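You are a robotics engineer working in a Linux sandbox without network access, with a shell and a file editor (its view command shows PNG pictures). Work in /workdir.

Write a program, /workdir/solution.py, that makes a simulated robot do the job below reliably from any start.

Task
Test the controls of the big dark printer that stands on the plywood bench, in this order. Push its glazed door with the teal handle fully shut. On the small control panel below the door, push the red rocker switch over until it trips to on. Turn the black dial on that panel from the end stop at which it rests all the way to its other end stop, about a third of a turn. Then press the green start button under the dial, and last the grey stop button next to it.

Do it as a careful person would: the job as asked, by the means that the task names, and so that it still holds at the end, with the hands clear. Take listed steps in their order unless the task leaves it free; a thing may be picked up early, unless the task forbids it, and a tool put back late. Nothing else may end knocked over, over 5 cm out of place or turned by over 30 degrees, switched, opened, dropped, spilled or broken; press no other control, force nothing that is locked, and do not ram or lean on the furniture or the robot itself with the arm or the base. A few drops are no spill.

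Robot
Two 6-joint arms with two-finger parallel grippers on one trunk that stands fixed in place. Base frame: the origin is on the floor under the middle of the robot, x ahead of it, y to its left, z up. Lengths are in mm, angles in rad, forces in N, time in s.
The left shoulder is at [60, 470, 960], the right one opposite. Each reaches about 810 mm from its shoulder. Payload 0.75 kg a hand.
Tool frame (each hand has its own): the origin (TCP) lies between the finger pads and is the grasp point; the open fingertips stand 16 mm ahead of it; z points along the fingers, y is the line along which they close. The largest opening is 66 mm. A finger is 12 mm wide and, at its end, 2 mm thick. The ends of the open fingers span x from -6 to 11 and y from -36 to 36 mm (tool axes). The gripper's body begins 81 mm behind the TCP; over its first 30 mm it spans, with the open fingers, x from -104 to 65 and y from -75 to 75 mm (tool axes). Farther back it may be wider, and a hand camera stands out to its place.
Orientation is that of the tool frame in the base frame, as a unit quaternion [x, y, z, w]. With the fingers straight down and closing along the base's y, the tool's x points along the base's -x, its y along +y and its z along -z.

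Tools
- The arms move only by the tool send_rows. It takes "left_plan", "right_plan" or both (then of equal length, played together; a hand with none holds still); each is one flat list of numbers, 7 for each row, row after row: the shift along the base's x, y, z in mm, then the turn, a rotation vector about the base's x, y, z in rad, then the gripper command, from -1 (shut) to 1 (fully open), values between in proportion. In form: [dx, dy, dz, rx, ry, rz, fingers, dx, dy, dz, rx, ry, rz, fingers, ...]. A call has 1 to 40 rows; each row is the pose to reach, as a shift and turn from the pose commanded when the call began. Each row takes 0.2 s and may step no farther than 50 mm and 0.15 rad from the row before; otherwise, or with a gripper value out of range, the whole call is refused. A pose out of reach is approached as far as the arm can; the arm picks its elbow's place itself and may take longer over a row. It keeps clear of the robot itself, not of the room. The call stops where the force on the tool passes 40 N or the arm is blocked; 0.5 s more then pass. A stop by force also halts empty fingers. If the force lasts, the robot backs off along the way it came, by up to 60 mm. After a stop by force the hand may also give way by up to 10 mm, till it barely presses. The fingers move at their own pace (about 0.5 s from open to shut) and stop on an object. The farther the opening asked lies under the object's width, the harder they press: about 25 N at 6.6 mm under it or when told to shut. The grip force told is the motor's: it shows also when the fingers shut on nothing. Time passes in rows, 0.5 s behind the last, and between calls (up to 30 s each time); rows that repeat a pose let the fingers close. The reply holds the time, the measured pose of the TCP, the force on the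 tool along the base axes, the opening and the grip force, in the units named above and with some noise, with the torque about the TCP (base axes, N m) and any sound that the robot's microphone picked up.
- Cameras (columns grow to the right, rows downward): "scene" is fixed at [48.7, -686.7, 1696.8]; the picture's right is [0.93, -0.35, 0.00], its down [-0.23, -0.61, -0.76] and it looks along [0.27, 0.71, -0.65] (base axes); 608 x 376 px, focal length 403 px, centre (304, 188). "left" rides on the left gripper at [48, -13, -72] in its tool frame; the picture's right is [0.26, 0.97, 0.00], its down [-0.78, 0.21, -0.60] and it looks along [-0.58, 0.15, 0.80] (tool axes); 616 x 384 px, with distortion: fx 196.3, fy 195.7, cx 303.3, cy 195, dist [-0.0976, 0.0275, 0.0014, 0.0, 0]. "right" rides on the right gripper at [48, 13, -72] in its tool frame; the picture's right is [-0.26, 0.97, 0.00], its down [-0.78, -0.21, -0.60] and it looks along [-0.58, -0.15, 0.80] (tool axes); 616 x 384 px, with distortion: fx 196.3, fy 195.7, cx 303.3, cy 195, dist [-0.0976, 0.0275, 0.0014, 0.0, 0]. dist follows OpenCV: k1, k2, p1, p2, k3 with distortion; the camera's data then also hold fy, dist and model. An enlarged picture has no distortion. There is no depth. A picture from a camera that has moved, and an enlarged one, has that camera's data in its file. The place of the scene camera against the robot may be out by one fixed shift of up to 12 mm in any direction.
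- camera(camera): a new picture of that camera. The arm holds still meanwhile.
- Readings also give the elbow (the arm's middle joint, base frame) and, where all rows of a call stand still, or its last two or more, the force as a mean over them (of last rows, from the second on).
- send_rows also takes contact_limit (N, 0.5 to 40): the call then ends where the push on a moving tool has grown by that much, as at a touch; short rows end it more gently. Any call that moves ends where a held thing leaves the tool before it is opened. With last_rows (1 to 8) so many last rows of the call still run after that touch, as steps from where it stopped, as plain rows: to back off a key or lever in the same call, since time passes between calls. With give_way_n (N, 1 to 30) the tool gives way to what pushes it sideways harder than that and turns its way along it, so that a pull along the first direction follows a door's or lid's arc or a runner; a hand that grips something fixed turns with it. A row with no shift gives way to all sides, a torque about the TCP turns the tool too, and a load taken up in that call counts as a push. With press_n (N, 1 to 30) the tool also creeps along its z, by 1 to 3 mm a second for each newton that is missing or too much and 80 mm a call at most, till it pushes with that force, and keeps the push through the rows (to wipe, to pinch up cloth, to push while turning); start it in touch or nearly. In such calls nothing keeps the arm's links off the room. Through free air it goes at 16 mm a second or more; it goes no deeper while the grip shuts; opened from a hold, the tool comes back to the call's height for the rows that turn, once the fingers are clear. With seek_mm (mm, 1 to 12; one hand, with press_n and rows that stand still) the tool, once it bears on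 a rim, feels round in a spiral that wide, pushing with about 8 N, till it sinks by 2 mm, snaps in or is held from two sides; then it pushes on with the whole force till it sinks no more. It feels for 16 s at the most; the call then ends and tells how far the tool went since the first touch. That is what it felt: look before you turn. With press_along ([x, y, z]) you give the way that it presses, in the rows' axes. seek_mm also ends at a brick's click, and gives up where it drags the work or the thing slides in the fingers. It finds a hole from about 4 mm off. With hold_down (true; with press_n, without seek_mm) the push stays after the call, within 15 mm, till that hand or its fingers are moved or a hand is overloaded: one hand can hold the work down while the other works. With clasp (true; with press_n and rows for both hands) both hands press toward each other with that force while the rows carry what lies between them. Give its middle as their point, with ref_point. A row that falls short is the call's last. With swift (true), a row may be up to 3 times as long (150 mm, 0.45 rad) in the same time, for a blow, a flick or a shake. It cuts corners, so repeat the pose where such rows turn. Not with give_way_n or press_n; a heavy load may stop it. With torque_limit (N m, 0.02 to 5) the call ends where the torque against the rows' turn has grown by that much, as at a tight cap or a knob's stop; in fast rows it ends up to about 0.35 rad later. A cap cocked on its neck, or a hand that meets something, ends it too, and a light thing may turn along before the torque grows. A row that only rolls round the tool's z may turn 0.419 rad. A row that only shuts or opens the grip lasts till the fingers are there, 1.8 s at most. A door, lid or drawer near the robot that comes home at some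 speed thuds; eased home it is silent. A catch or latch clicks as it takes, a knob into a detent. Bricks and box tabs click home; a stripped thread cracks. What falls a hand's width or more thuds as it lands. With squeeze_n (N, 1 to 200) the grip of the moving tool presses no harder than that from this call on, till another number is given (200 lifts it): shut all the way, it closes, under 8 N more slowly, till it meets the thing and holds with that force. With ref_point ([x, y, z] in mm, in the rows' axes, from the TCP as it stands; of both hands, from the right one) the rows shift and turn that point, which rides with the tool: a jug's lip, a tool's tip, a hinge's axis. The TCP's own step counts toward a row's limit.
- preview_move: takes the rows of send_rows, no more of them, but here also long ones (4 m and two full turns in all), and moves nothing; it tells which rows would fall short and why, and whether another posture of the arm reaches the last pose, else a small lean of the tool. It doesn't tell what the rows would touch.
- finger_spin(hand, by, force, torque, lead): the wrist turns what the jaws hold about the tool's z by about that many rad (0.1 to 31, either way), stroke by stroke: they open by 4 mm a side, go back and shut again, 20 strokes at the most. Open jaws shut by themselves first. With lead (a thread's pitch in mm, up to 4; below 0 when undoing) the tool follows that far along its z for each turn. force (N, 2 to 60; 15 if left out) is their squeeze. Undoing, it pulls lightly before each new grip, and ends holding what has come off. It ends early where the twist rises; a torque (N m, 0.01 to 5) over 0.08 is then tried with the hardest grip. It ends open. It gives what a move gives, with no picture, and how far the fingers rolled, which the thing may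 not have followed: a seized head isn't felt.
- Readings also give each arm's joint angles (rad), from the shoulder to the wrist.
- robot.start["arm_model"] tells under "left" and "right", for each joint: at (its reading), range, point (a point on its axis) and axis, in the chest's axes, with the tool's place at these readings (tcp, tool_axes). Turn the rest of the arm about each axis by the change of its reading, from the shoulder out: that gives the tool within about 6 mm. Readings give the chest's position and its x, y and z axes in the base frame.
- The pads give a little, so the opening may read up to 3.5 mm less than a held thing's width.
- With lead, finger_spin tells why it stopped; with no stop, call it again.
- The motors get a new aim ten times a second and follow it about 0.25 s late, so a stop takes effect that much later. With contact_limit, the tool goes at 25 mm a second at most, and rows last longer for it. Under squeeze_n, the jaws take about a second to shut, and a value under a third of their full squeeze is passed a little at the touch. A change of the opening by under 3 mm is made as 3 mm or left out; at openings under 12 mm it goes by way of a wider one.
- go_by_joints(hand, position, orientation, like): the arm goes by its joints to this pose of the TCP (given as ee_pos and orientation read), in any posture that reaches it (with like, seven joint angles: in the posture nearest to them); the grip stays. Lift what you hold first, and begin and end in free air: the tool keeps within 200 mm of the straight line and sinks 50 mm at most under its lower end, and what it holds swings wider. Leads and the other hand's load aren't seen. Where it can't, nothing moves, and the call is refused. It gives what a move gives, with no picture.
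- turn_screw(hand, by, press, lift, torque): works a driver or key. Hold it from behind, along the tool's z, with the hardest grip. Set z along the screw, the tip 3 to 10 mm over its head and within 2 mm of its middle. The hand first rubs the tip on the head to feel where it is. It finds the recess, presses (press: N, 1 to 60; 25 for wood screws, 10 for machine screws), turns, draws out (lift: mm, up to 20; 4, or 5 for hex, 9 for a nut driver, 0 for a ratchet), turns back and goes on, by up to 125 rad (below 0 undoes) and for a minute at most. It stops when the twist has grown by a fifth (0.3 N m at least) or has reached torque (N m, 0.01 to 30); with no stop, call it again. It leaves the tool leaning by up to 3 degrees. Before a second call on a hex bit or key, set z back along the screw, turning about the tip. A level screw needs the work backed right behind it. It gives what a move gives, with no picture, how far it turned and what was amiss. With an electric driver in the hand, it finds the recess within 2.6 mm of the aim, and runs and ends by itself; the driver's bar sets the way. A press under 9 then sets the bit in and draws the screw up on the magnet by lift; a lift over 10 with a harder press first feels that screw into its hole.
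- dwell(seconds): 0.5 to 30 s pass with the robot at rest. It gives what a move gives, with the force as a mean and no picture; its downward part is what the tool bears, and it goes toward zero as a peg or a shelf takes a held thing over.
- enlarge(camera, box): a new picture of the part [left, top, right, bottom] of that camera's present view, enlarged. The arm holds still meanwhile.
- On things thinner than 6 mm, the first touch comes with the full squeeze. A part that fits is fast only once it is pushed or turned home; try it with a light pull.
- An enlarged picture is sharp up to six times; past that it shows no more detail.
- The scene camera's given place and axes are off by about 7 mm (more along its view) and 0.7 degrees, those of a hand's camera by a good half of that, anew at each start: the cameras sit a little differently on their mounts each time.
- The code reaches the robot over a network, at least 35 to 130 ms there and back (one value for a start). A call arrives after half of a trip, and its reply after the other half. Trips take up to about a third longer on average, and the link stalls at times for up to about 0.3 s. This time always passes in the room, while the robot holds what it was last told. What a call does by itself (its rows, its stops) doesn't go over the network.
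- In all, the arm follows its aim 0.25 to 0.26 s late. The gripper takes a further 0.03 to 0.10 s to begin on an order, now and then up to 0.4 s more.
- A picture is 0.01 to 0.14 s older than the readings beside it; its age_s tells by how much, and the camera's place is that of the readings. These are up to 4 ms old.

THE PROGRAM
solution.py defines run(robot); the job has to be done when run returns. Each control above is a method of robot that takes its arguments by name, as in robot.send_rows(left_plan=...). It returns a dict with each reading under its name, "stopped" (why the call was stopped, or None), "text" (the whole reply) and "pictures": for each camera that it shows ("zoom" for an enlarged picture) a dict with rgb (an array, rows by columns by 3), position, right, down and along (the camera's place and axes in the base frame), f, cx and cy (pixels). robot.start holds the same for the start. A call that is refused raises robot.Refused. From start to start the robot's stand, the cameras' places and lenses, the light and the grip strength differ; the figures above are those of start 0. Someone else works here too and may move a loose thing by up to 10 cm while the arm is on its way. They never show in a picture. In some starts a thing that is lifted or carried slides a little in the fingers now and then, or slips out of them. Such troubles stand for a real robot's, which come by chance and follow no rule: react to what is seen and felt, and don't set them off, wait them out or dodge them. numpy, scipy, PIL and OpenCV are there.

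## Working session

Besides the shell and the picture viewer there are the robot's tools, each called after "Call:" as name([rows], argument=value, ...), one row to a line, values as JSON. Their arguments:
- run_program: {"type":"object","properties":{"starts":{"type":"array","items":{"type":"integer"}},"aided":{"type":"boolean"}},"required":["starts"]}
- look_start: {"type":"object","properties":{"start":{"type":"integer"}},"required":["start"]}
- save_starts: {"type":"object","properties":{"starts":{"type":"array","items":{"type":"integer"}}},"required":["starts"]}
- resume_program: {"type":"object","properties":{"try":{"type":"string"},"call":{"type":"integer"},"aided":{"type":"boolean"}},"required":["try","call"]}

Start 0 reads:
time: 0.0
left_ee_pos: [202.6, 700.2, 1212.9]
left_orientation: [0.0, 1.0, -0.013, -0.008]
left_ft_force: [0.5, 1.2, 0.4]
left_torque: [0.02, -0.02, 0.03]
left_grip_width: 65.9
left_grip_force: 0.1
left_joint angles: [-1.016, -0.145, 0.0, 1.203, 0.0, 2.114, -1.016]
left_elbow: [68.0, 482.9, 1265.0]
right_ee_pos: [300.4, -470.1, 1158.7]
right_orientation: [-0.001, 1.0, 0.0, -0.003]
right_ft_force: [1.2, -0.3, -1.7]
right_torque: [-0.02, 0.06, -0.01]
right_grip_width: 65.9
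right_grip_force: 0.0
right_joint angles: [0.0, -0.337, 0.0, 1.583, 0.0, 1.901, -0.003]
right_elbow: [16.9, -470.0, 1263.0]
chest position: [0.1, 0.1, 959.9]
chest axes: [[1.0, 0.0, 0.0], [0.0, 1.0, 0.0], [0.0, 0.0, 1.0]]
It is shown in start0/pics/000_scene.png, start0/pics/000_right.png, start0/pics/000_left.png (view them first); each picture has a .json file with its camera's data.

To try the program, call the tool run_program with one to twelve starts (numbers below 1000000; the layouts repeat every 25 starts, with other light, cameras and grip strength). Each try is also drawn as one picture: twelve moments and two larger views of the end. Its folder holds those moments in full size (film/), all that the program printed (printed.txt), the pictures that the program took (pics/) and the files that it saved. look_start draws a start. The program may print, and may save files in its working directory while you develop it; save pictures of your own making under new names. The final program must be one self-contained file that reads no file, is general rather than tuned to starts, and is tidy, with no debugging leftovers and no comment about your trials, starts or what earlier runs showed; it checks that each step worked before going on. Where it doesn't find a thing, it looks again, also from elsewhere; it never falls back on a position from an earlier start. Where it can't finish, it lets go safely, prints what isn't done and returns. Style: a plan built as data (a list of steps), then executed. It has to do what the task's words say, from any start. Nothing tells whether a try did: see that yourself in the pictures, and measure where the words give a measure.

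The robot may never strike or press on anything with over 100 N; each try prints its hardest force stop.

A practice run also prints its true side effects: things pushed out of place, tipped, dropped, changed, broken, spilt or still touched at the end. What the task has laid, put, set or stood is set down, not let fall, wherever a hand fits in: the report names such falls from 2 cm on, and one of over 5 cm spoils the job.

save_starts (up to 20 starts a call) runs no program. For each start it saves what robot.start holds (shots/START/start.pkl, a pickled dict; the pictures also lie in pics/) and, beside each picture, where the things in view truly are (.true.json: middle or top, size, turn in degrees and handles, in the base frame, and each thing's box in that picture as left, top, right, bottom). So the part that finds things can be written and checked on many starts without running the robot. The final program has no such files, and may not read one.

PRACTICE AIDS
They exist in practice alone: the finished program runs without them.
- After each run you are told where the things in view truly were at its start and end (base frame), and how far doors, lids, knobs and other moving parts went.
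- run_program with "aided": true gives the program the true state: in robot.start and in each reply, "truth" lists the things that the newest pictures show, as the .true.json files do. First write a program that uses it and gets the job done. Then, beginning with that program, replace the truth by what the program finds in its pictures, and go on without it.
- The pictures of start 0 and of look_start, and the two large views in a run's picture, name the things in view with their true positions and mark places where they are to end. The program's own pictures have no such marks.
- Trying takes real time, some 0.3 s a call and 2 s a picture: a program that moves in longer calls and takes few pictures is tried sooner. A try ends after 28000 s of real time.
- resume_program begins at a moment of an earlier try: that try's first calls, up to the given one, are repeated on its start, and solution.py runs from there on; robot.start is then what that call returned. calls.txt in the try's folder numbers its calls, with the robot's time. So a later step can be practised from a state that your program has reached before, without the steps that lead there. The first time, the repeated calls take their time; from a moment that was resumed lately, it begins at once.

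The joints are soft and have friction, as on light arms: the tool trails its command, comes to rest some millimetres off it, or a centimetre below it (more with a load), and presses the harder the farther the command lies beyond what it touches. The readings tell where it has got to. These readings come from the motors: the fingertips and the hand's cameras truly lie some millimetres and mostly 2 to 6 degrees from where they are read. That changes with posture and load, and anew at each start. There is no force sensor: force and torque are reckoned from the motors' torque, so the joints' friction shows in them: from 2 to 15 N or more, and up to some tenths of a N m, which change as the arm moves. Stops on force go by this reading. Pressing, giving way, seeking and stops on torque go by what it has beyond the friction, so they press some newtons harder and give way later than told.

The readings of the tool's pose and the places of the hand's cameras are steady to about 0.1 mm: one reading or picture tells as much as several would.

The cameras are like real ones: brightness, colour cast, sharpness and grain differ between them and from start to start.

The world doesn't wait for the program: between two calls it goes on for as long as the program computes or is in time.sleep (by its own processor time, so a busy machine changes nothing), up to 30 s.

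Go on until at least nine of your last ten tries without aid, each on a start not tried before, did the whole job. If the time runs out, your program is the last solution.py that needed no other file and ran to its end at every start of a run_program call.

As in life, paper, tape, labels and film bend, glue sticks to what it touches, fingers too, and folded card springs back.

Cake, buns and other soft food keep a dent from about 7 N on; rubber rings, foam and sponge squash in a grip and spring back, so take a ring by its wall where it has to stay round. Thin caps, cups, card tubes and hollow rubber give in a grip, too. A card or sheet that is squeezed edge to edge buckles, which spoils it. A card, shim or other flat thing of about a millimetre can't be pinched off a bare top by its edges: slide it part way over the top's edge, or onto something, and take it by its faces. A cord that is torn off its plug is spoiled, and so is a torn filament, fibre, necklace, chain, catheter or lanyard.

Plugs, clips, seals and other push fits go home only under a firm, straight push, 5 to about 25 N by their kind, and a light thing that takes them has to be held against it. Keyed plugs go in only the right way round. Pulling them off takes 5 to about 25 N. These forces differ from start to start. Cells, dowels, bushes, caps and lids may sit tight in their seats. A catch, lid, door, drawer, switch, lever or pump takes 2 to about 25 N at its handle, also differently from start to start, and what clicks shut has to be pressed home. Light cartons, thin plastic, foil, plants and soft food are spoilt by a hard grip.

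```bash
cd /workdir; ls -laR . | head -50; for f in start0/pics/*.json; do echo $f; cat $f; echo; done; nproc; python3 -V
```

```text
.:
total 16
drwxr-xr-x  4 agent agent 4096 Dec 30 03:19 .
drwxr-xr-x 22 root  root  4096 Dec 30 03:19 ..
drwxr-xr-x  2 agent agent 4096 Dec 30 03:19 pics
drwxr-xr-x  3 agent agent 4096 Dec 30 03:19 start0

./pics:
total 8
drwxr-xr-x 2 agent agent 4096 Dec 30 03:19 .
drwxr-xr-x 4 agent agent 4096 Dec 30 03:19 ..

./start0:
total 12
drwxr-xr-x 3 agent agent 4096 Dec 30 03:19 .
drwxr-xr-x 4 agent agent 4096 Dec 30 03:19 ..
drwxr-xr-x 2 agent agent 4096 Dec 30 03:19 pics

./start0/pics:
total 1040
drwxr-xr-x 2 agent agent   4096 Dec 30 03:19 .
drwxr-xr-x 3 agent agent   4096 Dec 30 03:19 ..
-rw-r--r-- 1 agent agent    272 Jan  1  1970 000_left.json
-rw-r--r-- 1 agent agent 326244 Jan  1  1970 000_left.png
-rw-r--r-- 1 agent agent    273 Jan  1  1970 000_right.json
-rw-r--r-- 1 agent agent 321886 Jan  1  1970 000_right.png
-rw-r--r-- 1 agent agent    196 Jan  1  1970 000_scene.json
-rw-r--r-- 1 agent agent 390052 Jan  1  1970 000_scene.png
start0/pics/000_left.json
{"position": [155.1, 689.1, 1287.0], "right": [-0.2552, 0.9667, -0.0205], "down": [0.7848, 0.2195, 0.5797], "along": [0.5648, 0.1319, -0.8145], "f": 196.3, "cx": 303.3, "cy": 195.0, "fy": 195.7, "dist": [-0.0976, 0.0275, 0.0014, 0.0, 0], "model": "radial", "age_s": 0.096}
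start0/pics/000_right.json
{"position": [253.2, -456.9, 1230.7], "right": [0.2562, 0.9667, -0.0005], "down": [0.7782, -0.206, 0.5932], "along": [0.5733, -0.1524, -0.8051], "f": 196.3, "cx": 303.3, "cy": 195.0, "fy": 195.7, "dist": [-0.0976, 0.0275, 0.0014, 0.0, 0], "model": "radial", "age_s": 0.116}
start0/pics/000_scene.json
{"position": [48.7, -686.7, 1696.8], "right": [0.9349, -0.3549, 0.0], "down": [-0.2301, -0.6061, -0.7614], "along": [0.2703, 0.7118, -0.6483], "f": 402.9, "cx": 304.0, "cy": 188.0, "age_s": 0.103}
2
Python 3.13.15
```

View /workdir/start0/pics/000_scene.png

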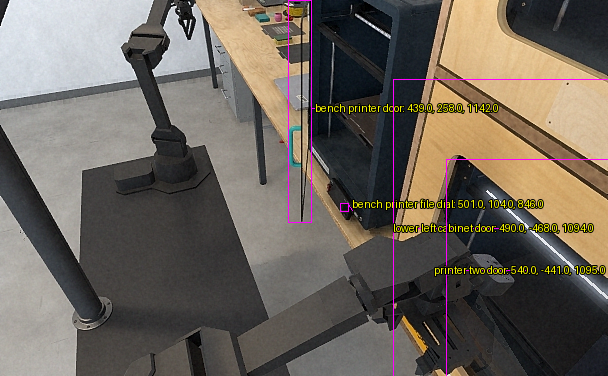

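View /workdir/start0/pics/000_right.png

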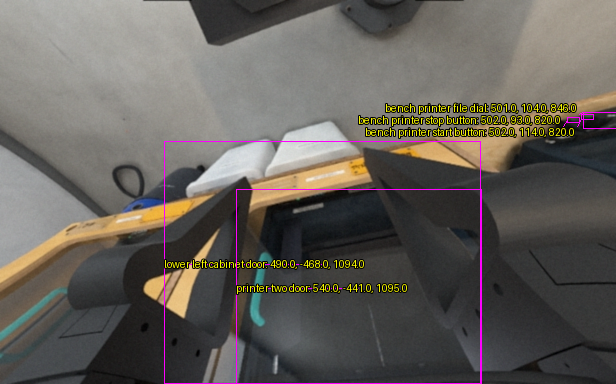

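View /workdir/start0/pics/000_left.png

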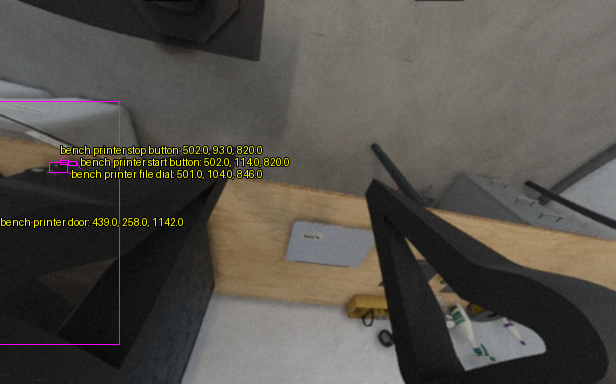

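Call:
save_starts(starts=[0,1,2,3,4,5,6,7,8,9,10,11,12,13,14,15,16,17,18,19])

```text
shots/0: start.pkl, pics/000_scene.true.json, pics/000_right.true.json, pics/000_left.true.json
shots/1: start.pkl, pics/000_scene.true.json, pics/000_right.true.json, pics/000_left.true.json
shots/2: start.pkl, pics/000_scene.true.json, pics/000_right.true.json, pics/000_left.true.json
shots/3: start.pkl, pics/000_scene.true.json, pics/000_right.true.json, pics/000_left.true.json
shots/4: start.pkl, pics/000_scene.true.json, pics/000_right.true.json, pics/000_left.true.json
shots/5: start.pkl, pics/000_scene.true.json, pics/000_right.true.json, pics/000_left.true.json
shots/6: start.pkl, pics/000_scene.true.json, pics/000_right.true.json, pics/000_left.true.json
shots/7: start.pkl, pics/000_scene.true.json, pics/000_right.true.json, pics/000_left.true.json
shots/8: start.pkl, pics/000_scene.true.json, pics/000_right.true.json, pics/000_left.true.json
shots/9: start.pkl, pics/000_scene.true.json, pics/000_right.true.json, pics/000_left.true.json
shots/10: start.pkl, pics/000_scene.true.json, pics/000_right.true.json, pics/000_left.true.json
shots/11: start.pkl, pics/000_scene.true.json, pics/000_right.true.json, pics/000_left.true.json
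shots/12: start.pkl, pics/000_scene.true.json, pics/000_right.true.json, pics/000_left.true.json
shots/13: start.pkl, pics/000_scene.true.json, pics/000_right.true.json, pics/000_left.true.json
shots/14: start.pkl, pics/000_scene.true.json, pics/000_right.true.json, pics/000_left.true.json
shots/15: start.pkl, pics/000_scene.true.json, pics/000_right.true.json, pics/000_left.true.json
shots/16: start.pkl, pics/000_scene.true.json, pics/000_right.true.json, pics/000_left.true.json
shots/17: start.pkl, pics/000_scene.true.json, pics/000_right.true.json, pics/000_left.true.json
shots/18: start.pkl, pics/000_scene.true.json, pics/000_right.true.json, pics/000_left.true.json
shots/19: start.pkl, pics/000_scene.true.json, pics/000_right.true.json, pics/000_left.true.json
```

Call:
look_start(start=1)

```text
time: 0.0
left_ee_pos: [300.3, 469.6, 1157.8]
left_orientation: [-0.001, 1.0, 0.0, -0.004]
left_ft_force: [0.2, 0.2, -0.5]
left_torque: [0.03, -0.04, -0.01]
left_grip_width: 66.0
left_grip_force: 0.0
left_joint angles: [0.002, -0.337, 0.0, 1.585, 0.0, 1.901, 0.002]
left_elbow: [16.9, 470.0, 1263.0]
right_ee_pos: [300.3, -469.4, 1158.8]
right_orientation: [-0.002, 1.0, 0.001, -0.003]
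right_ft_force: [-0.7, -0.9, -0.9]
right_torque: [-0.01, 0.0, 0.04]
right_grip_width: 66.0
right_grip_force: 0.0
right_joint angles: [0.0, -0.337, 0.0, 1.583, 0.002, 1.901, -0.003]
right_elbow: [17.0, -469.9, 1263.0]
chest position: [-0.0, -0.0, 959.9]
chest axes: [[1.0, 0.0, 0.0], [0.0, 1.0, 0.0], [0.0, 0.0, 1.0]]
pictures: runs/002_start1/pics/000_scene.png, runs/002_start1/pics/000_right.png, runs/002_start1/pics/000_left.png
```

```bash
cd /workdir; cat shots/0/pics/000_scene.true.json; echo; cat shots/0/pics/000_left.true.json; echo;  cat shots/0/pics/000_right.true.json; echo; python3 -c "
import pickle
s=pickle.load(open('shots/0/start.pkl','rb'))
for k,v in s.items():
    if k=='pictures':
        for c,p in v.items(): print(c,{a:(b if a!='rgb' else b.shape) for a,b in p.items()})
    else: print(k,repr(v))
"; pip list 2>/dev/null
```

```text
{"time_s": 0.0, "things": [{"name": "bench printer door", "centre": [439.0, 258.0, 1142.0], "handles": [[334.0, 97.0, 1113.0]], "moves": "turns", "axis": [0.0, 0.0, -1.0], "pivot": [528.0, 454.0, 868.0], "now": 25.0, "shut_open": [0.0, 120.0], "box": [288, 0, 311, 222]}, {"name": "bench printer file dial", "centre": [501.0, 104.0, 846.0], "handles": [[500.0, 104.0, 847.0]], "moves": "turns", "axis": [0.96, 0.0, -0.28], "pivot": [510.0, 104.0, 844.0], "now": -60.0, "shut_open": [-60.0, 60.0], "box": [340, 203, 348, 211]}, {"name": "bench printer start button", "centre": [502.0, 114.0, 820.0], "handles": [[499.0, 114.0, 821.0]], "moves": "slides", "axis": [0.96, 0.0, -0.28], "now": -0.0, "shut_open": [0.0, 2.0]}, {"name": "bench printer stop button", "centre": [502.0, 93.0, 820.0], "handles": [[499.0, 93.0, 821.0]], "moves": "slides", "axis": [0.96, 0.0, -0.28], "now": -0.0, "shut_open": [0.0, 2.0]}, {"name": "lower left cabinet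 door", "centre": [490.0, -468.0, 1094.0], "handles": [[485.0, -718.0, 836.0]], "moves": "turns", "axis": [0.0, 0.0, -1.0], "pivot": [480.0, -193.0, 802.0], "now": 0.0, "shut_open": [0.0, 112.0], "box": [393, 79, 608, 376]}, {"name": "printer two door", "centre": [540.0, -441.0, 1095.0], "handles": [[513.0, -604.0, 1066.0]], "moves": "turns", "axis": [0.0, 0.0, -1.0], "pivot": [538.0, -251.0, 860.0], "now": 0.0, "shut_open": [0.0, 88.0], "box": [446, 159, 608, 376]}]}
{"time_s": 0.0, "things": [{"name": "bench printer door", "centre": [439.0, 258.0, 1142.0], "handles": [[334.0, 97.0, 1113.0]], "moves": "turns", "axis": [0.0, 0.0, -1.0], "pivot": [528.0, 454.0, 868.0], "now": 25.0, "shut_open": [0.0, 120.0], "box": [-45, 101, 119, 344]}, {"name": "bench printer file dial", "centre": [501.0, 104.0, 846.0], "handles": [[500.0, 104.0, 847.0]], "moves": "turns", "axis": [0.96, 0.0, -0.28], "pivot": [510.0, 104.0, 844.0], "now": -60.0, "shut_open": [-60.0, 60.0], "box": [49, 162, 67, 172]}, {"name": "bench printer start button", "centre": [502.0, 114.0, 820.0], "handles": [[499.0, 114.0, 821.0]], "moves": "slides", "axis": [0.96, 0.0, -0.28], "now": -0.0, "shut_open": [0.0, 2.0], "box": [68, 161, 76, 165]}, {"name": "bench printer stop button", "centre": [502.0, 93.0, 820.0], "handles": [[499.0, 93.0, 821.0]], "moves": "slides", "axis": [0.96, 0.0, -0.28], "now": -0.0, "shut_open": [0.0, 2.0], "box": [60, 160, 68, 164]}, {"name": "lower left cabinet door", "centre": [490.0, -468.0, 1094.0], "handles": [[485.0, -718.0, 836.0]], "moves": "turns", "axis": [0.0, 0.0, -1.0], "pivot": [480.0, -193.0, 802.0], "now": 0.0, "shut_open": [0.0, 112.0]}, {"name": "printer two door", "centre": [540.0, -441.0, 1095.0], "handles": [[513.0, -604.0, 1066.0]], "moves": "turns", "axis": [0.0, 0.0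, -1.0], "pivot": [538.0, -251.0, 860.0], "now": 0.0, "shut_open": [0.0, 88.0]}]}
{"time_s": 0.0, "things": [{"name": "bench printer door", "centre": [439.0, 258.0, 1142.0], "handles": [[334.0, 97.0, 1113.0]], "moves": "turns", "axis": [0.0, 0.0, -1.0], "pivot": [528.0, 454.0, 868.0], "now": 25.0, "shut_open": [0.0, 120.0]}, {"name": "bench printer file dial", "centre": [501.0, 104.0, 846.0], "handles": [[500.0, 104.0, 847.0]], "moves": "turns", "axis": [0.96, 0.0, -0.28], "pivot": [510.0, 104.0, 844.0], "now": -60.0, "shut_open": [-60.0, 60.0], "box": [583, 112, 616, 128]}, {"name": "bench printer start button", "centre": [502.0, 114.0, 820.0], "handles": [[499.0, 114.0, 821.0]], "moves": "slides", "axis": [0.96, 0.0, -0.28], "now": -0.0, "shut_open": [0.0, 2.0], "box": [581, 114, 593, 119]}, {"name": "bench printer stop button", "centre": [502.0, 93.0, 820.0], "handles": [[499.0, 93.0, 821.0]], "moves": "slides", "axis": [0.96, 0.0, -0.28], "now": -0.0, "shut_open": [0.0, 2.0], "box": [567, 117, 579, 122]}, {"name": "lower left cabinet door", "centre": [490.0, -468.0, 1094.0], "handles": [[485.0, -718.0, 836.0]], "moves": "turns", "axis": [0.0, 0.0, -1.0], "pivot": [480.0, -193.0, 802.0], "now": 0.0, "shut_open": [0.0, 112.0], "box": [164, 141, 480, 383]}, {"name": "printer two door", "centre": [540.0, -441.0, 1095.0], "handles": [[513.0, -604.0, 1066.0]], "moves": "turns", "axis": [0.0, 0.0, -1.0], "pivot": [538.0, -251.0, 860.0], "now": 0.0, "shut_open": [0.0, 88.0], "box": [236, 189, 481, 383]}]}
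stopped None
text 'time: 0.0\nleft_ee_pos: [202.6, 700.2, 1212.9]\nleft_orientation: [0.0, 1.0, -0.013, -0.008]\nleft_ft_force: [0.5, 1.2, 0.4]\nleft_torque: [0.02, -0.02, 0.03]\nleft_grip_width: 65.9\nleft_grip_force: 0.1\nleft_joint angles: [-1.016, -0.145, 0.0, 1.203, 0.0, 2.114, -1.016]\nleft_elbow: [68.0, 482.9, 1265.0]\nright_ee_pos: [300.4, -470.1, 1158.7]\nright_orientation: [-0.001, 1.0, 0.0, -0.003]\nright_ft_force: [1.2, -0.3, -1.7]\nright_torque: [-0.02, 0.06, -0.01]\nright_grip_width: 65.9\nright_grip_force: 0.0\nright_joint angles: [0.0, -0.337, 0.0, 1.583, 0.0, 1.901, -0.003]\nright_elbow: [16.9, -470.0, 1263.0]\nchest position: [0.1, 0.1, 959.9]\nchest axes: [[1.0, 0.0, 0.0], [0.0, 1.0, 0.0], [0.0, 0.0, 1.0]]'
time 0.0
left_ee_pos [202.6, 700.2, 1212.9]
left_orientation [0.0, 1.0, -0.013, -0.008]
left_ft_force [0.5, 1.2, 0.4]
left_torque [0.02, -0.02, 0.03]
left_grip_width 65.9
left_grip_force 0.1
left_joint angles [-1.016, -0.145, 0.0, 1.203, 0.0, 2.114, -1.016]
left_elbow [68.0, 482.9, 1265.0]
right_ee_pos [300.4, -470.1, 1158.7]
right_orientation [-0.001, 1.0, 0.0, -0.003]
right_ft_force [1.2, -0.3, -1.7]
right_torque [-0.02, 0.06, -0.01]
right_grip_width 65.9
right_grip_force 0.0
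right_joint angles [0.0, -0.337, 0.0, 1.583, 0.0, 1.901, -0.003]
right_elbow [16.9, -470.0, 1263.0]
chest position [0.1, 0.1, 959.9]
chest axes [[1.0, 0.0, 0.0], [0.0, 1.0, 0.0], [0.0, 0.0, 1.0]]
scene {'position': array([  48.7, -686.7, 1696.8]), 'right': array([ 0.9349, -0.3549,  0.    ]), 'down': array([-0.2301, -0.6061, -0.7614]), 'along': array([ 0.2703,  0.7118, -0.6483]), 'f': 402.9, 'cx': 304.0, 'cy': 188.0, 'age_s': 0.103, 'rgb': (376, 608, 3)}
right {'position': array([ 253.2, -456.9, 1230.7]), 'right': array([ 2.562e-01,  9.667e-01, -5.000e-04]), 'down': array([ 0.7782, -0.206 ,  0.5932]), 'along': array([ 0.5733, -0.1524, -0.8051]), 'f': 196.3, 'cx': 303.3, 'cy': 195.0, 'fy': 195.7, 'dist': array([-0.0976,  0.0275,  0.0014,  0.    ,  0.    ]), 'model': 'radial', 'age_s': 0.116, 'rgb': (384, 616, 3)}
left {'position': array([ 155.1,  689.1, 1287. ]), 'right': array([-0.2552,  0.9667, -0.0205]), 'down': array([0.7848, 0.2195, 0.5797]), 'along': array([ 0.5648,  0.1319, -0.8145]), 'f': 196.3, 'cx': 303.3, 'cy': 195.0, 'fy': 195.7, 'dist': array([-0.0976,  0.0275,  0.0014,  0.    ,  0.    ]), 'model': 'radial', 'age_s': 0.096, 'rgb': (384, 616, 3)}
arm_model {'left': {'at': [-1.01648, -0.14469, 0.0, 1.20253, 0.00017, 2.11447, -1.01631], 'range': [[-3.05433, 3.05433], [-1.81514, 1.22173], [0.0, 0.0], [0.03491, 3.10669], [-3.05433, 3.05433], [-1.8326, 2.19911], [-3.05433, 3.05433]], 'point': [[60.0, 470.0, -48.0], [60.0, 470.0, 0.0], [60.0, 470.0, 0.0], [68.2, 483.3, 305.5], [160.0, 631.5, 403.6], [205.8, 705.6, 452.7], [204.2, 702.8, 348.0]], 'axis': [[0.0, 0.0, -1.0], [-0.8503, 0.5264, 0.0], [0.0, 0.0, 0.0], [-0.8503, 0.5264, 0.0], [-0.4586, -0.7408, -0.4908], [-0.8502, 0.5264, -0.0002], [0.016, 0.0261, 0.9995]], 'slides': [False, False, False, False, False, False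, False], 'tcp': [202.7, 700.3, 253.0], 'tool_axes': [[-0.9999, -0.0007, 0.0152], [-0.0011, 0.9997, -0.0261], [-0.0152, -0.0261, -0.9995]]}, 'right': {'at': [-0.00017, -0.33667, 0.0, 1.58301, -0.00035, 1.90084, -0.00297], 'range': [[-3.05433, 3.05433], [-1.81514, 1.22173], [0.0, 0.0], [0.03491, 3.10669], [-3.05433, 3.05433], [-1.8326, 2.19911], [-3.05433, 3.05433]], 'point': [[60.0, -470.0, -48.1], [60.0, -470.0, 0.0], [60.0, -470.0, 0.0], [17.1, -470.0, 302.8], [206.7, -470.0, 366.6], [301.4, -470.0, 398.5], [300.9, -470.1, 293.7]], 'axis': [[0.0, 0.0, 1.0], [0.0001, 1.0, 0.0], [0.0, 0.0, 0.0], [0.0001, 1.0, 0.0], [0.9478, -0.0001, 0.3188], [0.0002, 1.0, -0.0003], [-0.0056, -0.0003, -1.0]], 'slides': [False, False, False, False, False, False, False], 'tcp': [300.4, -470.1, 198.7], 'tool_axes': [[-1.0, -0.0019, 0.0048], [-0.0019, 1.0, -0.0003], [-0.0048, -0.0003, -1.0]]}}
```

```bash
cd /workdir; mkdir -p v; python3 -c "
import pickle, numpy as np
from PIL import Image
for g in range(0,20,6):
    ims=[pickle.load(open(f'shots/{i}/start.pkl','rb'))['pictures']['scene']['rgb'] for i in range(g,min(20,g+6))]
    while len(ims)<6: ims.append(np.zeros_like(ims[0]))
    Image.fromarray(np.vstack([np.hstack(ims[i:i+2]) for i in (0,2,4)])).save(f'v/sc{g}.png')
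"
```

```text
(no output)
```

View /workdir/v/sc0.png

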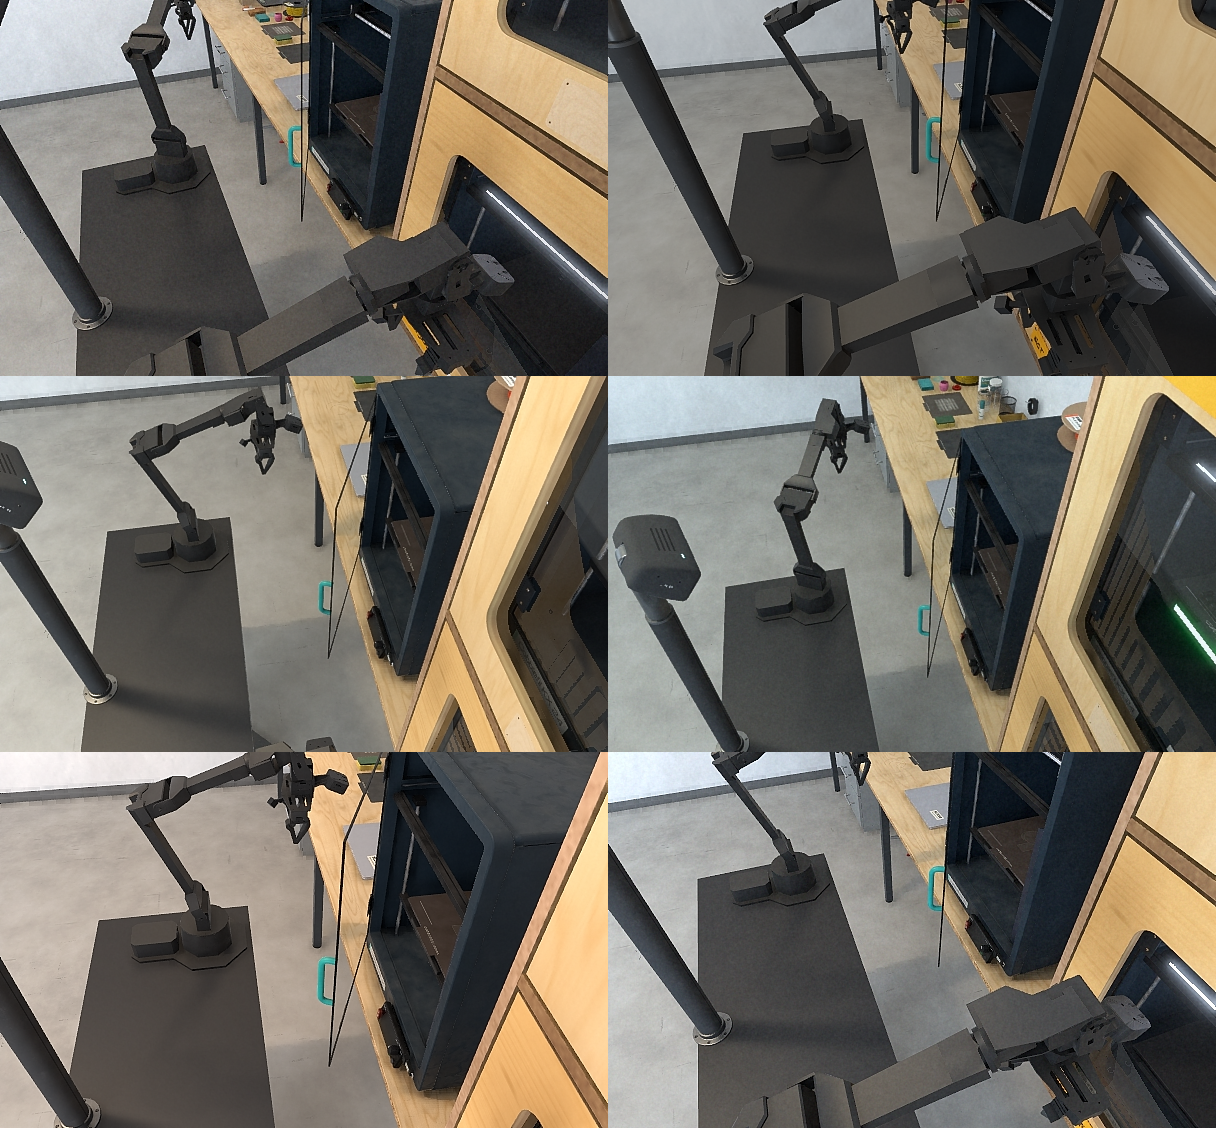

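Call:
save_starts(starts=[20,21,22,23,24,25,26,27,28,29,30,31,32,33,34,35,36,37,38,39])

```text
shots/20: start.pkl, pics/000_scene.true.json, pics/000_right.true.json, pics/000_left.true.json
shots/21: start.pkl, pics/000_scene.true.json, pics/000_right.true.json, pics/000_left.true.json
shots/22: start.pkl, pics/000_scene.true.json, pics/000_right.true.json, pics/000_left.true.json
shots/23: start.pkl, pics/000_scene.true.json, pics/000_right.true.json, pics/000_left.true.json
shots/24: start.pkl, pics/000_scene.true.json, pics/000_right.true.json, pics/000_left.true.json
shots/25: start.pkl, pics/000_scene.true.json, pics/000_right.true.json, pics/000_left.true.json
shots/26: start.pkl, pics/000_scene.true.json, pics/000_right.true.json, pics/000_left.true.json
shots/27: start.pkl, pics/000_scene.true.json, pics/000_right.true.json, pics/000_left.true.json
shots/28: start.pkl, pics/000_scene.true.json, pics/000_right.true.json, pics/000_left.true.json
shots/29: start.pkl, pics/000_scene.true.json, pics/000_right.true.json, pics/000_left.true.json
shots/30: start.pkl, pics/000_scene.true.json, pics/000_right.true.json, pics/000_left.true.json
shots/31: start.pkl, pics/000_scene.true.json, pics/000_right.true.json, pics/000_left.true.json
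shots/32: start.pkl, pics/000_scene.true.json, pics/000_right.true.json, pics/000_left.true.json
shots/33: start.pkl, pics/000_scene.true.json, pics/000_right.true.json, pics/000_left.true.json
shots/34: start.pkl, pics/000_scene.true.json, pics/000_right.true.json, pics/000_left.true.json
shots/35: start.pkl, pics/000_scene.true.json, pics/000_right.true.json, pics/000_left.true.json
shots/36: start.pkl, pics/000_scene.true.json, pics/000_right.true.json, pics/000_left.true.json
shots/37: start.pkl, pics/000_scene.true.json, pics/000_right.true.json, pics/000_left.true.json
shots/38: start.pkl, pics/000_scene.true.json, pics/000_right.true.json, pics/000_left.true.json
shots/39: start.pkl, pics/000_scene.true.json, pics/000_right.true.json, pics/000_left.true.json
```

```bash
cd /workdir; cat > tab.py <<'E'
import json,pickle,glob,numpy as np,sys
def truth(i):
    T={}
    for c in ('scene','left','right'):
        for t in json.load(open(f'shots/{i}/pics/000_{c}.true.json'))['things']:
            T.setdefault(t['name'],t)
    return T
if __name__=='__main__':
  names=set()
  for i in range(40):
    T=truth(i); names|=set(T)
    s=pickle.load(open(f'shots/{i}/start.pkl','rb'))
    d=T.get('bench printer door'); k=T.get('bench printer file dial')
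    print(i,'door',d and (d['handles'][0],d['pivot'],d['now']),'dial',k and (k['pivot'],k['axis'],k['now']),'L',s['left_ee_pos'],'R',s['right_ee_pos'],'cam',s['pictures']['scene']['position'],s['pictures']['scene']['f'],s['chest position'][2])
  print(names)
E
python3 tab.py
```

```text
0 door ([334.0, 97.0, 1113.0], [528.0, 454.0, 868.0], 25.0) dial ([510.0, 104.0, 844.0], [0.96, 0.0, -0.28], -60.0) L [202.6, 700.2, 1212.9] R [300.4, -470.1, 1158.7] cam [  48.7 -686.7 1696.8] 402.9 959.9
1 door ([284.0, 47.0, 1113.0], [478.0, 404.0, 868.0], 25.0) dial ([460.0, 54.0, 844.0], [0.96, 0.0, -0.28], -60.0) L [300.3, 469.6, 1157.8] R [300.3, -469.4, 1158.8] cam [ 100.7 -690.3 1664.3] 409.2 959.9
2 door ([384.0, -3.0, 1113.0], [578.0, 354.0, 868.0], 25.0) dial ([560.0, 4.0, 844.0], [0.96, 0.0, -0.28], -60.0) L [300.3, 470.2, 1158.2] R [300.7, -470.3, 1158.4] cam [ 234.2 -739.6 2098.5] 516.5 960.1
3 door ([334.0, 97.0, 1113.0], [528.0, 454.0, 868.0], 25.0) dial ([510.0, 104.0, 844.0], [0.96, 0.0, -0.28], -60.0) L [202.6, 700.6, 1213.8] R [300.4, -470.2, 1159.0] cam [ 122.9 -712.1 2184.7] 516.5 960.1
4 door ([284.0, 47.0, 1113.0], [478.0, 404.0, 868.0], 25.0) dial ([460.0, 54.0, 844.0], [0.96, 0.0, -0.28], -60.0) L [300.5, 469.6, 1158.2] R [300.5, -469.8, 1158.1] cam [ 154.5 -556.4 1804.8] 516.5 960.0
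5 door ([334.0, -3.0, 1113.0], [528.0, 354.0, 868.0], 25.0) dial ([510.0, 4.0, 844.0], [0.96, 0.0, -0.28], -60.0) L [300.6, 470.0, 1158.1] R [300.4, -470.1, 1158.3] cam [  79.  -629.5 1701.6] 413.5 960.1
6 door ([334.0, 97.0, 1113.0], [528.0, 454.0, 868.0], 25.0) dial ([510.0, 104.0, 844.0], [0.96, 0.0, -0.28], -60.0) L [300.3, 469.9, 1158.5] R [300.5, -470.3, 1158.5] cam [ 179.8 -618.9 1740.8] 516.5 960.0
7 door ([284.0, 47.0, 1113.0], [478.0, 404.0, 868.0], 25.0) dial ([460.0, 54.0, 844.0], [0.96, 0.0, -0.28], -60.0) L [300.1, 470.1, 1158.1] R [300.3, -469.4, 1158.3] cam [-133.9 -868.9 1917.7] 516.5 959.8
8 door ([334.0, -3.0, 1113.0], [528.0, 354.0, 868.0], 25.0) dial ([510.0, 4.0, 844.0], [0.96, 0.0, -0.28], -60.0) L [300.1, 470.2, 1158.2] R [300.3, -470.0, 1158.3] cam [  46.3 -654.  1667.6] 427.7 960.0
9 door ([334.0, 97.0, 1113.0], [528.0, 454.0, 868.0], 25.0) dial ([510.0, 104.0, 844.0], [0.96, 0.0, -0.28], -60.0) L [270.8, 228.5, 1219.6] R [300.3, -469.6, 1158.7] cam [ 348.4 -773.7 1681.5] 516.5 960.3
10 door ([284.0, 47.0, 1113.0], [478.0, 404.0, 868.0], 25.0) dial ([460.0, 54.0, 844.0], [0.96, 0.0, -0.28], -60.0) L [300.5, 470.3, 1157.5] R [300.6, -470.3, 1158.0] cam [ 100.1 -560.2 1789.7] 516.5 960.1
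11 door ([334.0, 47.0, 1113.0], [528.0, 404.0, 868.0], 25.0) dial ([510.0, 54.0, 844.0], [0.96, 0.0, -0.28], -60.0) L [300.4, 470.0, 1157.9] R [300.1, -470.2, 1158.4] cam [ 361.  -673.  1694.8] 516.5 960.0
12 door ([334.0, 97.0, 1113.0], [528.0, 454.0, 868.0], 25.0) dial ([510.0, 104.0, 844.0], [0.96, 0.0, -0.28], -60.0) L [283.9, 212.4, 1220.2] R [300.6, -469.9, 1158.7] cam [  253.8 -1946.4  2183.6] 516.5 960.0
13 door ([284.0, 47.0, 1113.0], [478.0, 404.0, 868.0], 25.0) dial ([460.0, 54.0, 844.0], [0.96, 0.0, -0.28], -60.0) L [300.4, 470.2, 1157.7] R [300.5, -470.2, 1158.2] cam [ -42.1 -548.  1755.4] 445.8 960.2
14 door ([334.0, 47.0, 1113.0], [528.0, 404.0, 868.0], 25.0) dial ([510.0, 54.0, 844.0], [0.96, 0.0, -0.28], -60.0) L [227.9, 683.3, 1212.8] R [300.8, -469.8, 1158.7] cam [-104.4 -702.5 1574. ] 516.5 960.0
15 door ([284.0, 47.0, 1113.0], [478.0, 404.0, 868.0], 25.0) dial ([460.0, 54.0, 844.0], [0.96, 0.0, -0.28], -60.0) L [300.2, 469.9, 1158.1] R [300.9, -470.5, 1158.6] cam [  94.3 -650.5 1705. ] 400.1 960.0
16 door ([334.0, 47.0, 1113.0], [528.0, 404.0, 868.0], 25.0) dial ([510.0, 54.0, 844.0], [0.96, 0.0, -0.28], -60.0) L [287.9, 207.3, 1219.4] R [300.3, -470.5, 1158.6] cam [  66.6 -646.7 1760.5] 423.5 959.9
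17 door ([284.0, 47.0, 1113.0], [478.0, 404.0, 868.0], 25.0) dial ([460.0, 54.0, 844.0], [0.96, 0.0, -0.28], -60.0) L [300.4, 470.3, 1158.0] R [300.2, -470.1, 1158.1] cam [ 273.8 -714.9 1645.7] 516.5 959.9
18 door ([334.0, 47.0, 1113.0], [528.0, 404.0, 868.0], 25.0) dial ([510.0, 54.0, 844.0], [0.96, 0.0, -0.28], -60.0) L [300.1, 470.2, 1158.0] R [300.5, -470.4, 1158.6] cam [ -19.  -643.5 1642.3] 445.9 960.1
19 door ([284.0, -3.0, 1113.0], [478.0, 354.0, 868.0], 25.0) dial ([460.0, 4.0, 844.0], [0.96, 0.0, -0.28], -60.0) L [300.4, 470.4, 1158.4] R [300.4, -470.1, 1158.2] cam [  34.1 -637.  1701.5] 435.9 960.2
20 door ([284.0, -3.0, 1113.0], [478.0, 354.0, 868.0], 25.0) dial ([460.0, 4.0, 844.0], [0.96, 0.0, -0.28], -60.0) L [300.6, 469.7, 1158.2] R [300.4, -470.2, 1158.0] cam [ 104.3 -657.7 1698.7] 417.5 960.2
21 door ([334.0, -3.0, 1113.0], [528.0, 354.0, 868.0], 25.0) dial ([510.0, 4.0, 844.0], [0.96, 0.0, -0.28], -60.0) L [300.0, 470.0, 1158.0] R [300.9, -469.8, 1158.8] cam [  49.8 -519.6 1791.8] 410.4 959.8
22 door ([384.0, -3.0, 1113.0], [578.0, 354.0, 868.0], 25.0) dial ([560.0, 4.0, 844.0], [0.96, 0.0, -0.28], -60.0) L [300.4, 470.1, 1158.2] R [300.2, -470.3, 1158.3] cam [ 155.3 -508.7 1816.1] 516.5 959.9
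23 door ([384.0, -3.0, 1113.0], [578.0, 354.0, 868.0], 25.0) dial ([560.0, 4.0, 844.0], [0.96, 0.0, -0.28], -60.0) L [300.1, 470.0, 1158.0] R [300.8, -469.8, 1158.4] cam [ -71.2 -759.7 2003.8] 516.5 960.2
24 door ([334.0, -3.0, 1113.0], [528.0, 354.0, 868.0], 25.0) dial ([510.0, 4.0, 844.0], [0.96, 0.0, -0.28], -60.0) L [300.3, 470.1, 1158.4] R [300.4, -470.4, 1158.0] cam [ 100.3 -857.  1984.1] 516.5 960.2
25 door ([334.0, 97.0, 1113.0], [528.0, 454.0, 868.0], 25.0) dial ([510.0, 104.0, 844.0], [0.96, 0.0, -0.28], -60.0) L [283.4, 213.3, 1220.0] R [300.2, -470.1, 1158.5] cam [-158.3 -905.1 1923.4] 516.5 959.9
26 door ([284.0, 47.0, 1113.0], [478.0, 404.0, 868.0], 25.0) dial ([460.0, 54.0, 844.0], [0.96, 0.0, -0.28], -60.0) L [300.1, 469.7, 1158.0] R [300.3, -469.5, 1158.6] cam [ 154.5 -528.1 1825.5] 516.5 959.8
27 door ([384.0, -3.0, 1113.0], [578.0, 354.0, 868.0], 25.0) dial ([560.0, 4.0, 844.0], [0.96, 0.0, -0.28], -60.0) L [300.3, 470.1, 1158.5] R [300.9, -470.2, 1158.3] cam [ 145.7 -563.2 1770.6] 516.5 960.0
28 door ([334.0, 97.0, 1113.0], [528.0, 454.0, 868.0], 25.0) dial ([510.0, 104.0, 844.0], [0.96, 0.0, -0.28], -60.0) L [300.3, 470.3, 1158.1] R [300.2, -470.4, 1158.8] cam [ 313.3 -720.  1632.7] 516.5 960.1
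29 door ([284.0, 47.0, 1113.0], [478.0, 404.0, 868.0], 25.0) dial ([460.0, 54.0, 844.0], [0.96, 0.0, -0.28], -60.0) L [300.4, 469.7, 1158.2] R [300.2, -469.7, 1158.3] cam [  69.4 -493.8 1834.3] 516.5 960.0
30 door ([334.0, -3.0, 1113.0], [528.0, 354.0, 868.0], 25.0) dial ([510.0, 4.0, 844.0], [0.96, 0.0, -0.28], -60.0) L [300.7, 470.4, 1158.2] R [300.4, -469.9, 1158.0] cam [  82.  -691.3 2114.3] 516.5 960.0
31 door ([334.0, 97.0, 1113.0], [528.0, 454.0, 868.0], 25.0) dial ([510.0, 104.0, 844.0], [0.96, 0.0, -0.28], -60.0) L [202.5, 700.2, 1213.6] R [300.6, -470.0, 1158.7] cam [ 203.9 -537.8 1889. ] 516.5 960.0
32 door ([284.0, 47.0, 1113.0], [478.0, 404.0, 868.0], 25.0) dial ([460.0, 54.0, 844.0], [0.96, 0.0, -0.28], -60.0) L [300.4, 470.2, 1158.3] R [300.4, -469.5, 1158.3] cam [ -62.2 -706.2 1572. ] 511.9 960.1
33 door ([334.0, -3.0, 1113.0], [528.0, 354.0, 868.0], 25.0) dial ([510.0, 4.0, 844.0], [0.96, 0.0, -0.28], -60.0) L [300.0, 470.3, 1158.2] R [300.3, -470.0, 1158.6] cam [  42.3 -613.7 1708.8] 419.0 959.9
34 door ([334.0, 97.0, 1113.0], [528.0, 454.0, 868.0], 25.0) dial ([510.0, 104.0, 844.0], [0.96, 0.0, -0.28], -60.0) L [300.5, 469.9, 1158.1] R [300.2, -469.5, 1159.1] cam [ 181.1 -592.8 1767.6] 516.5 960.0
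35 door ([284.0, 47.0, 1113.0], [478.0, 404.0, 868.0], 25.0) dial ([460.0, 54.0, 844.0], [0.96, 0.0, -0.28], -60.0) L [238.0, 166.4, 1218.5] R [300.8, -470.3, 1158.1] cam [  -8.3 -587.8 1792.6] 447.6 960.0
36 door ([334.0, 47.0, 1113.0], [528.0, 404.0, 868.0], 25.0) dial ([510.0, 54.0, 844.0], [0.96, 0.0, -0.28], -60.0) L [300.4, 470.2, 1157.9] R [300.2, -470.3, 1158.2] cam [ 166.  -601.7 1756.7] 516.5 960.0
37 door ([334.0, 97.0, 1113.0], [528.0, 454.0, 868.0], 25.0) dial ([510.0, 104.0, 844.0], [0.96, 0.0, -0.28], -60.0) L [303.4, 288.6, 1220.2] R [300.5, -470.0, 1158.5] cam [ 185.4 -720.2 1696.4] 403.7 960.1
38 door ([284.0, 47.0, 1113.0], [478.0, 404.0, 868.0], 25.0) dial ([460.0, 54.0, 844.0], [0.96, 0.0, -0.28], -60.0) L [300.4, 470.0, 1157.8] R [300.5, -470.2, 1158.3] cam [  12.3 -706.7 1611.4] 458.4 960.2
39 door ([334.0, 47.0, 1113.0], [528.0, 404.0, 868.0], 25.0) dial ([510.0, 54.0, 844.0], [0.96, 0.0, -0.28], -60.0) L [300.5, 470.3, 1158.5] R [300.8, -469.6, 1158.3] cam [  34.  -470.1 1819. ] 516.5 959.8
{'printer two door', 'bench printer gantry', 'bench printer file dial', 'printer two heated bed', 'bench printer door', 'printer two print head', 'bench printer print head', 'bench printer power switch', 'bench printer start button', 'printer two gantry', 'lower left cabinet door', 'bench printer stop button'}
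```

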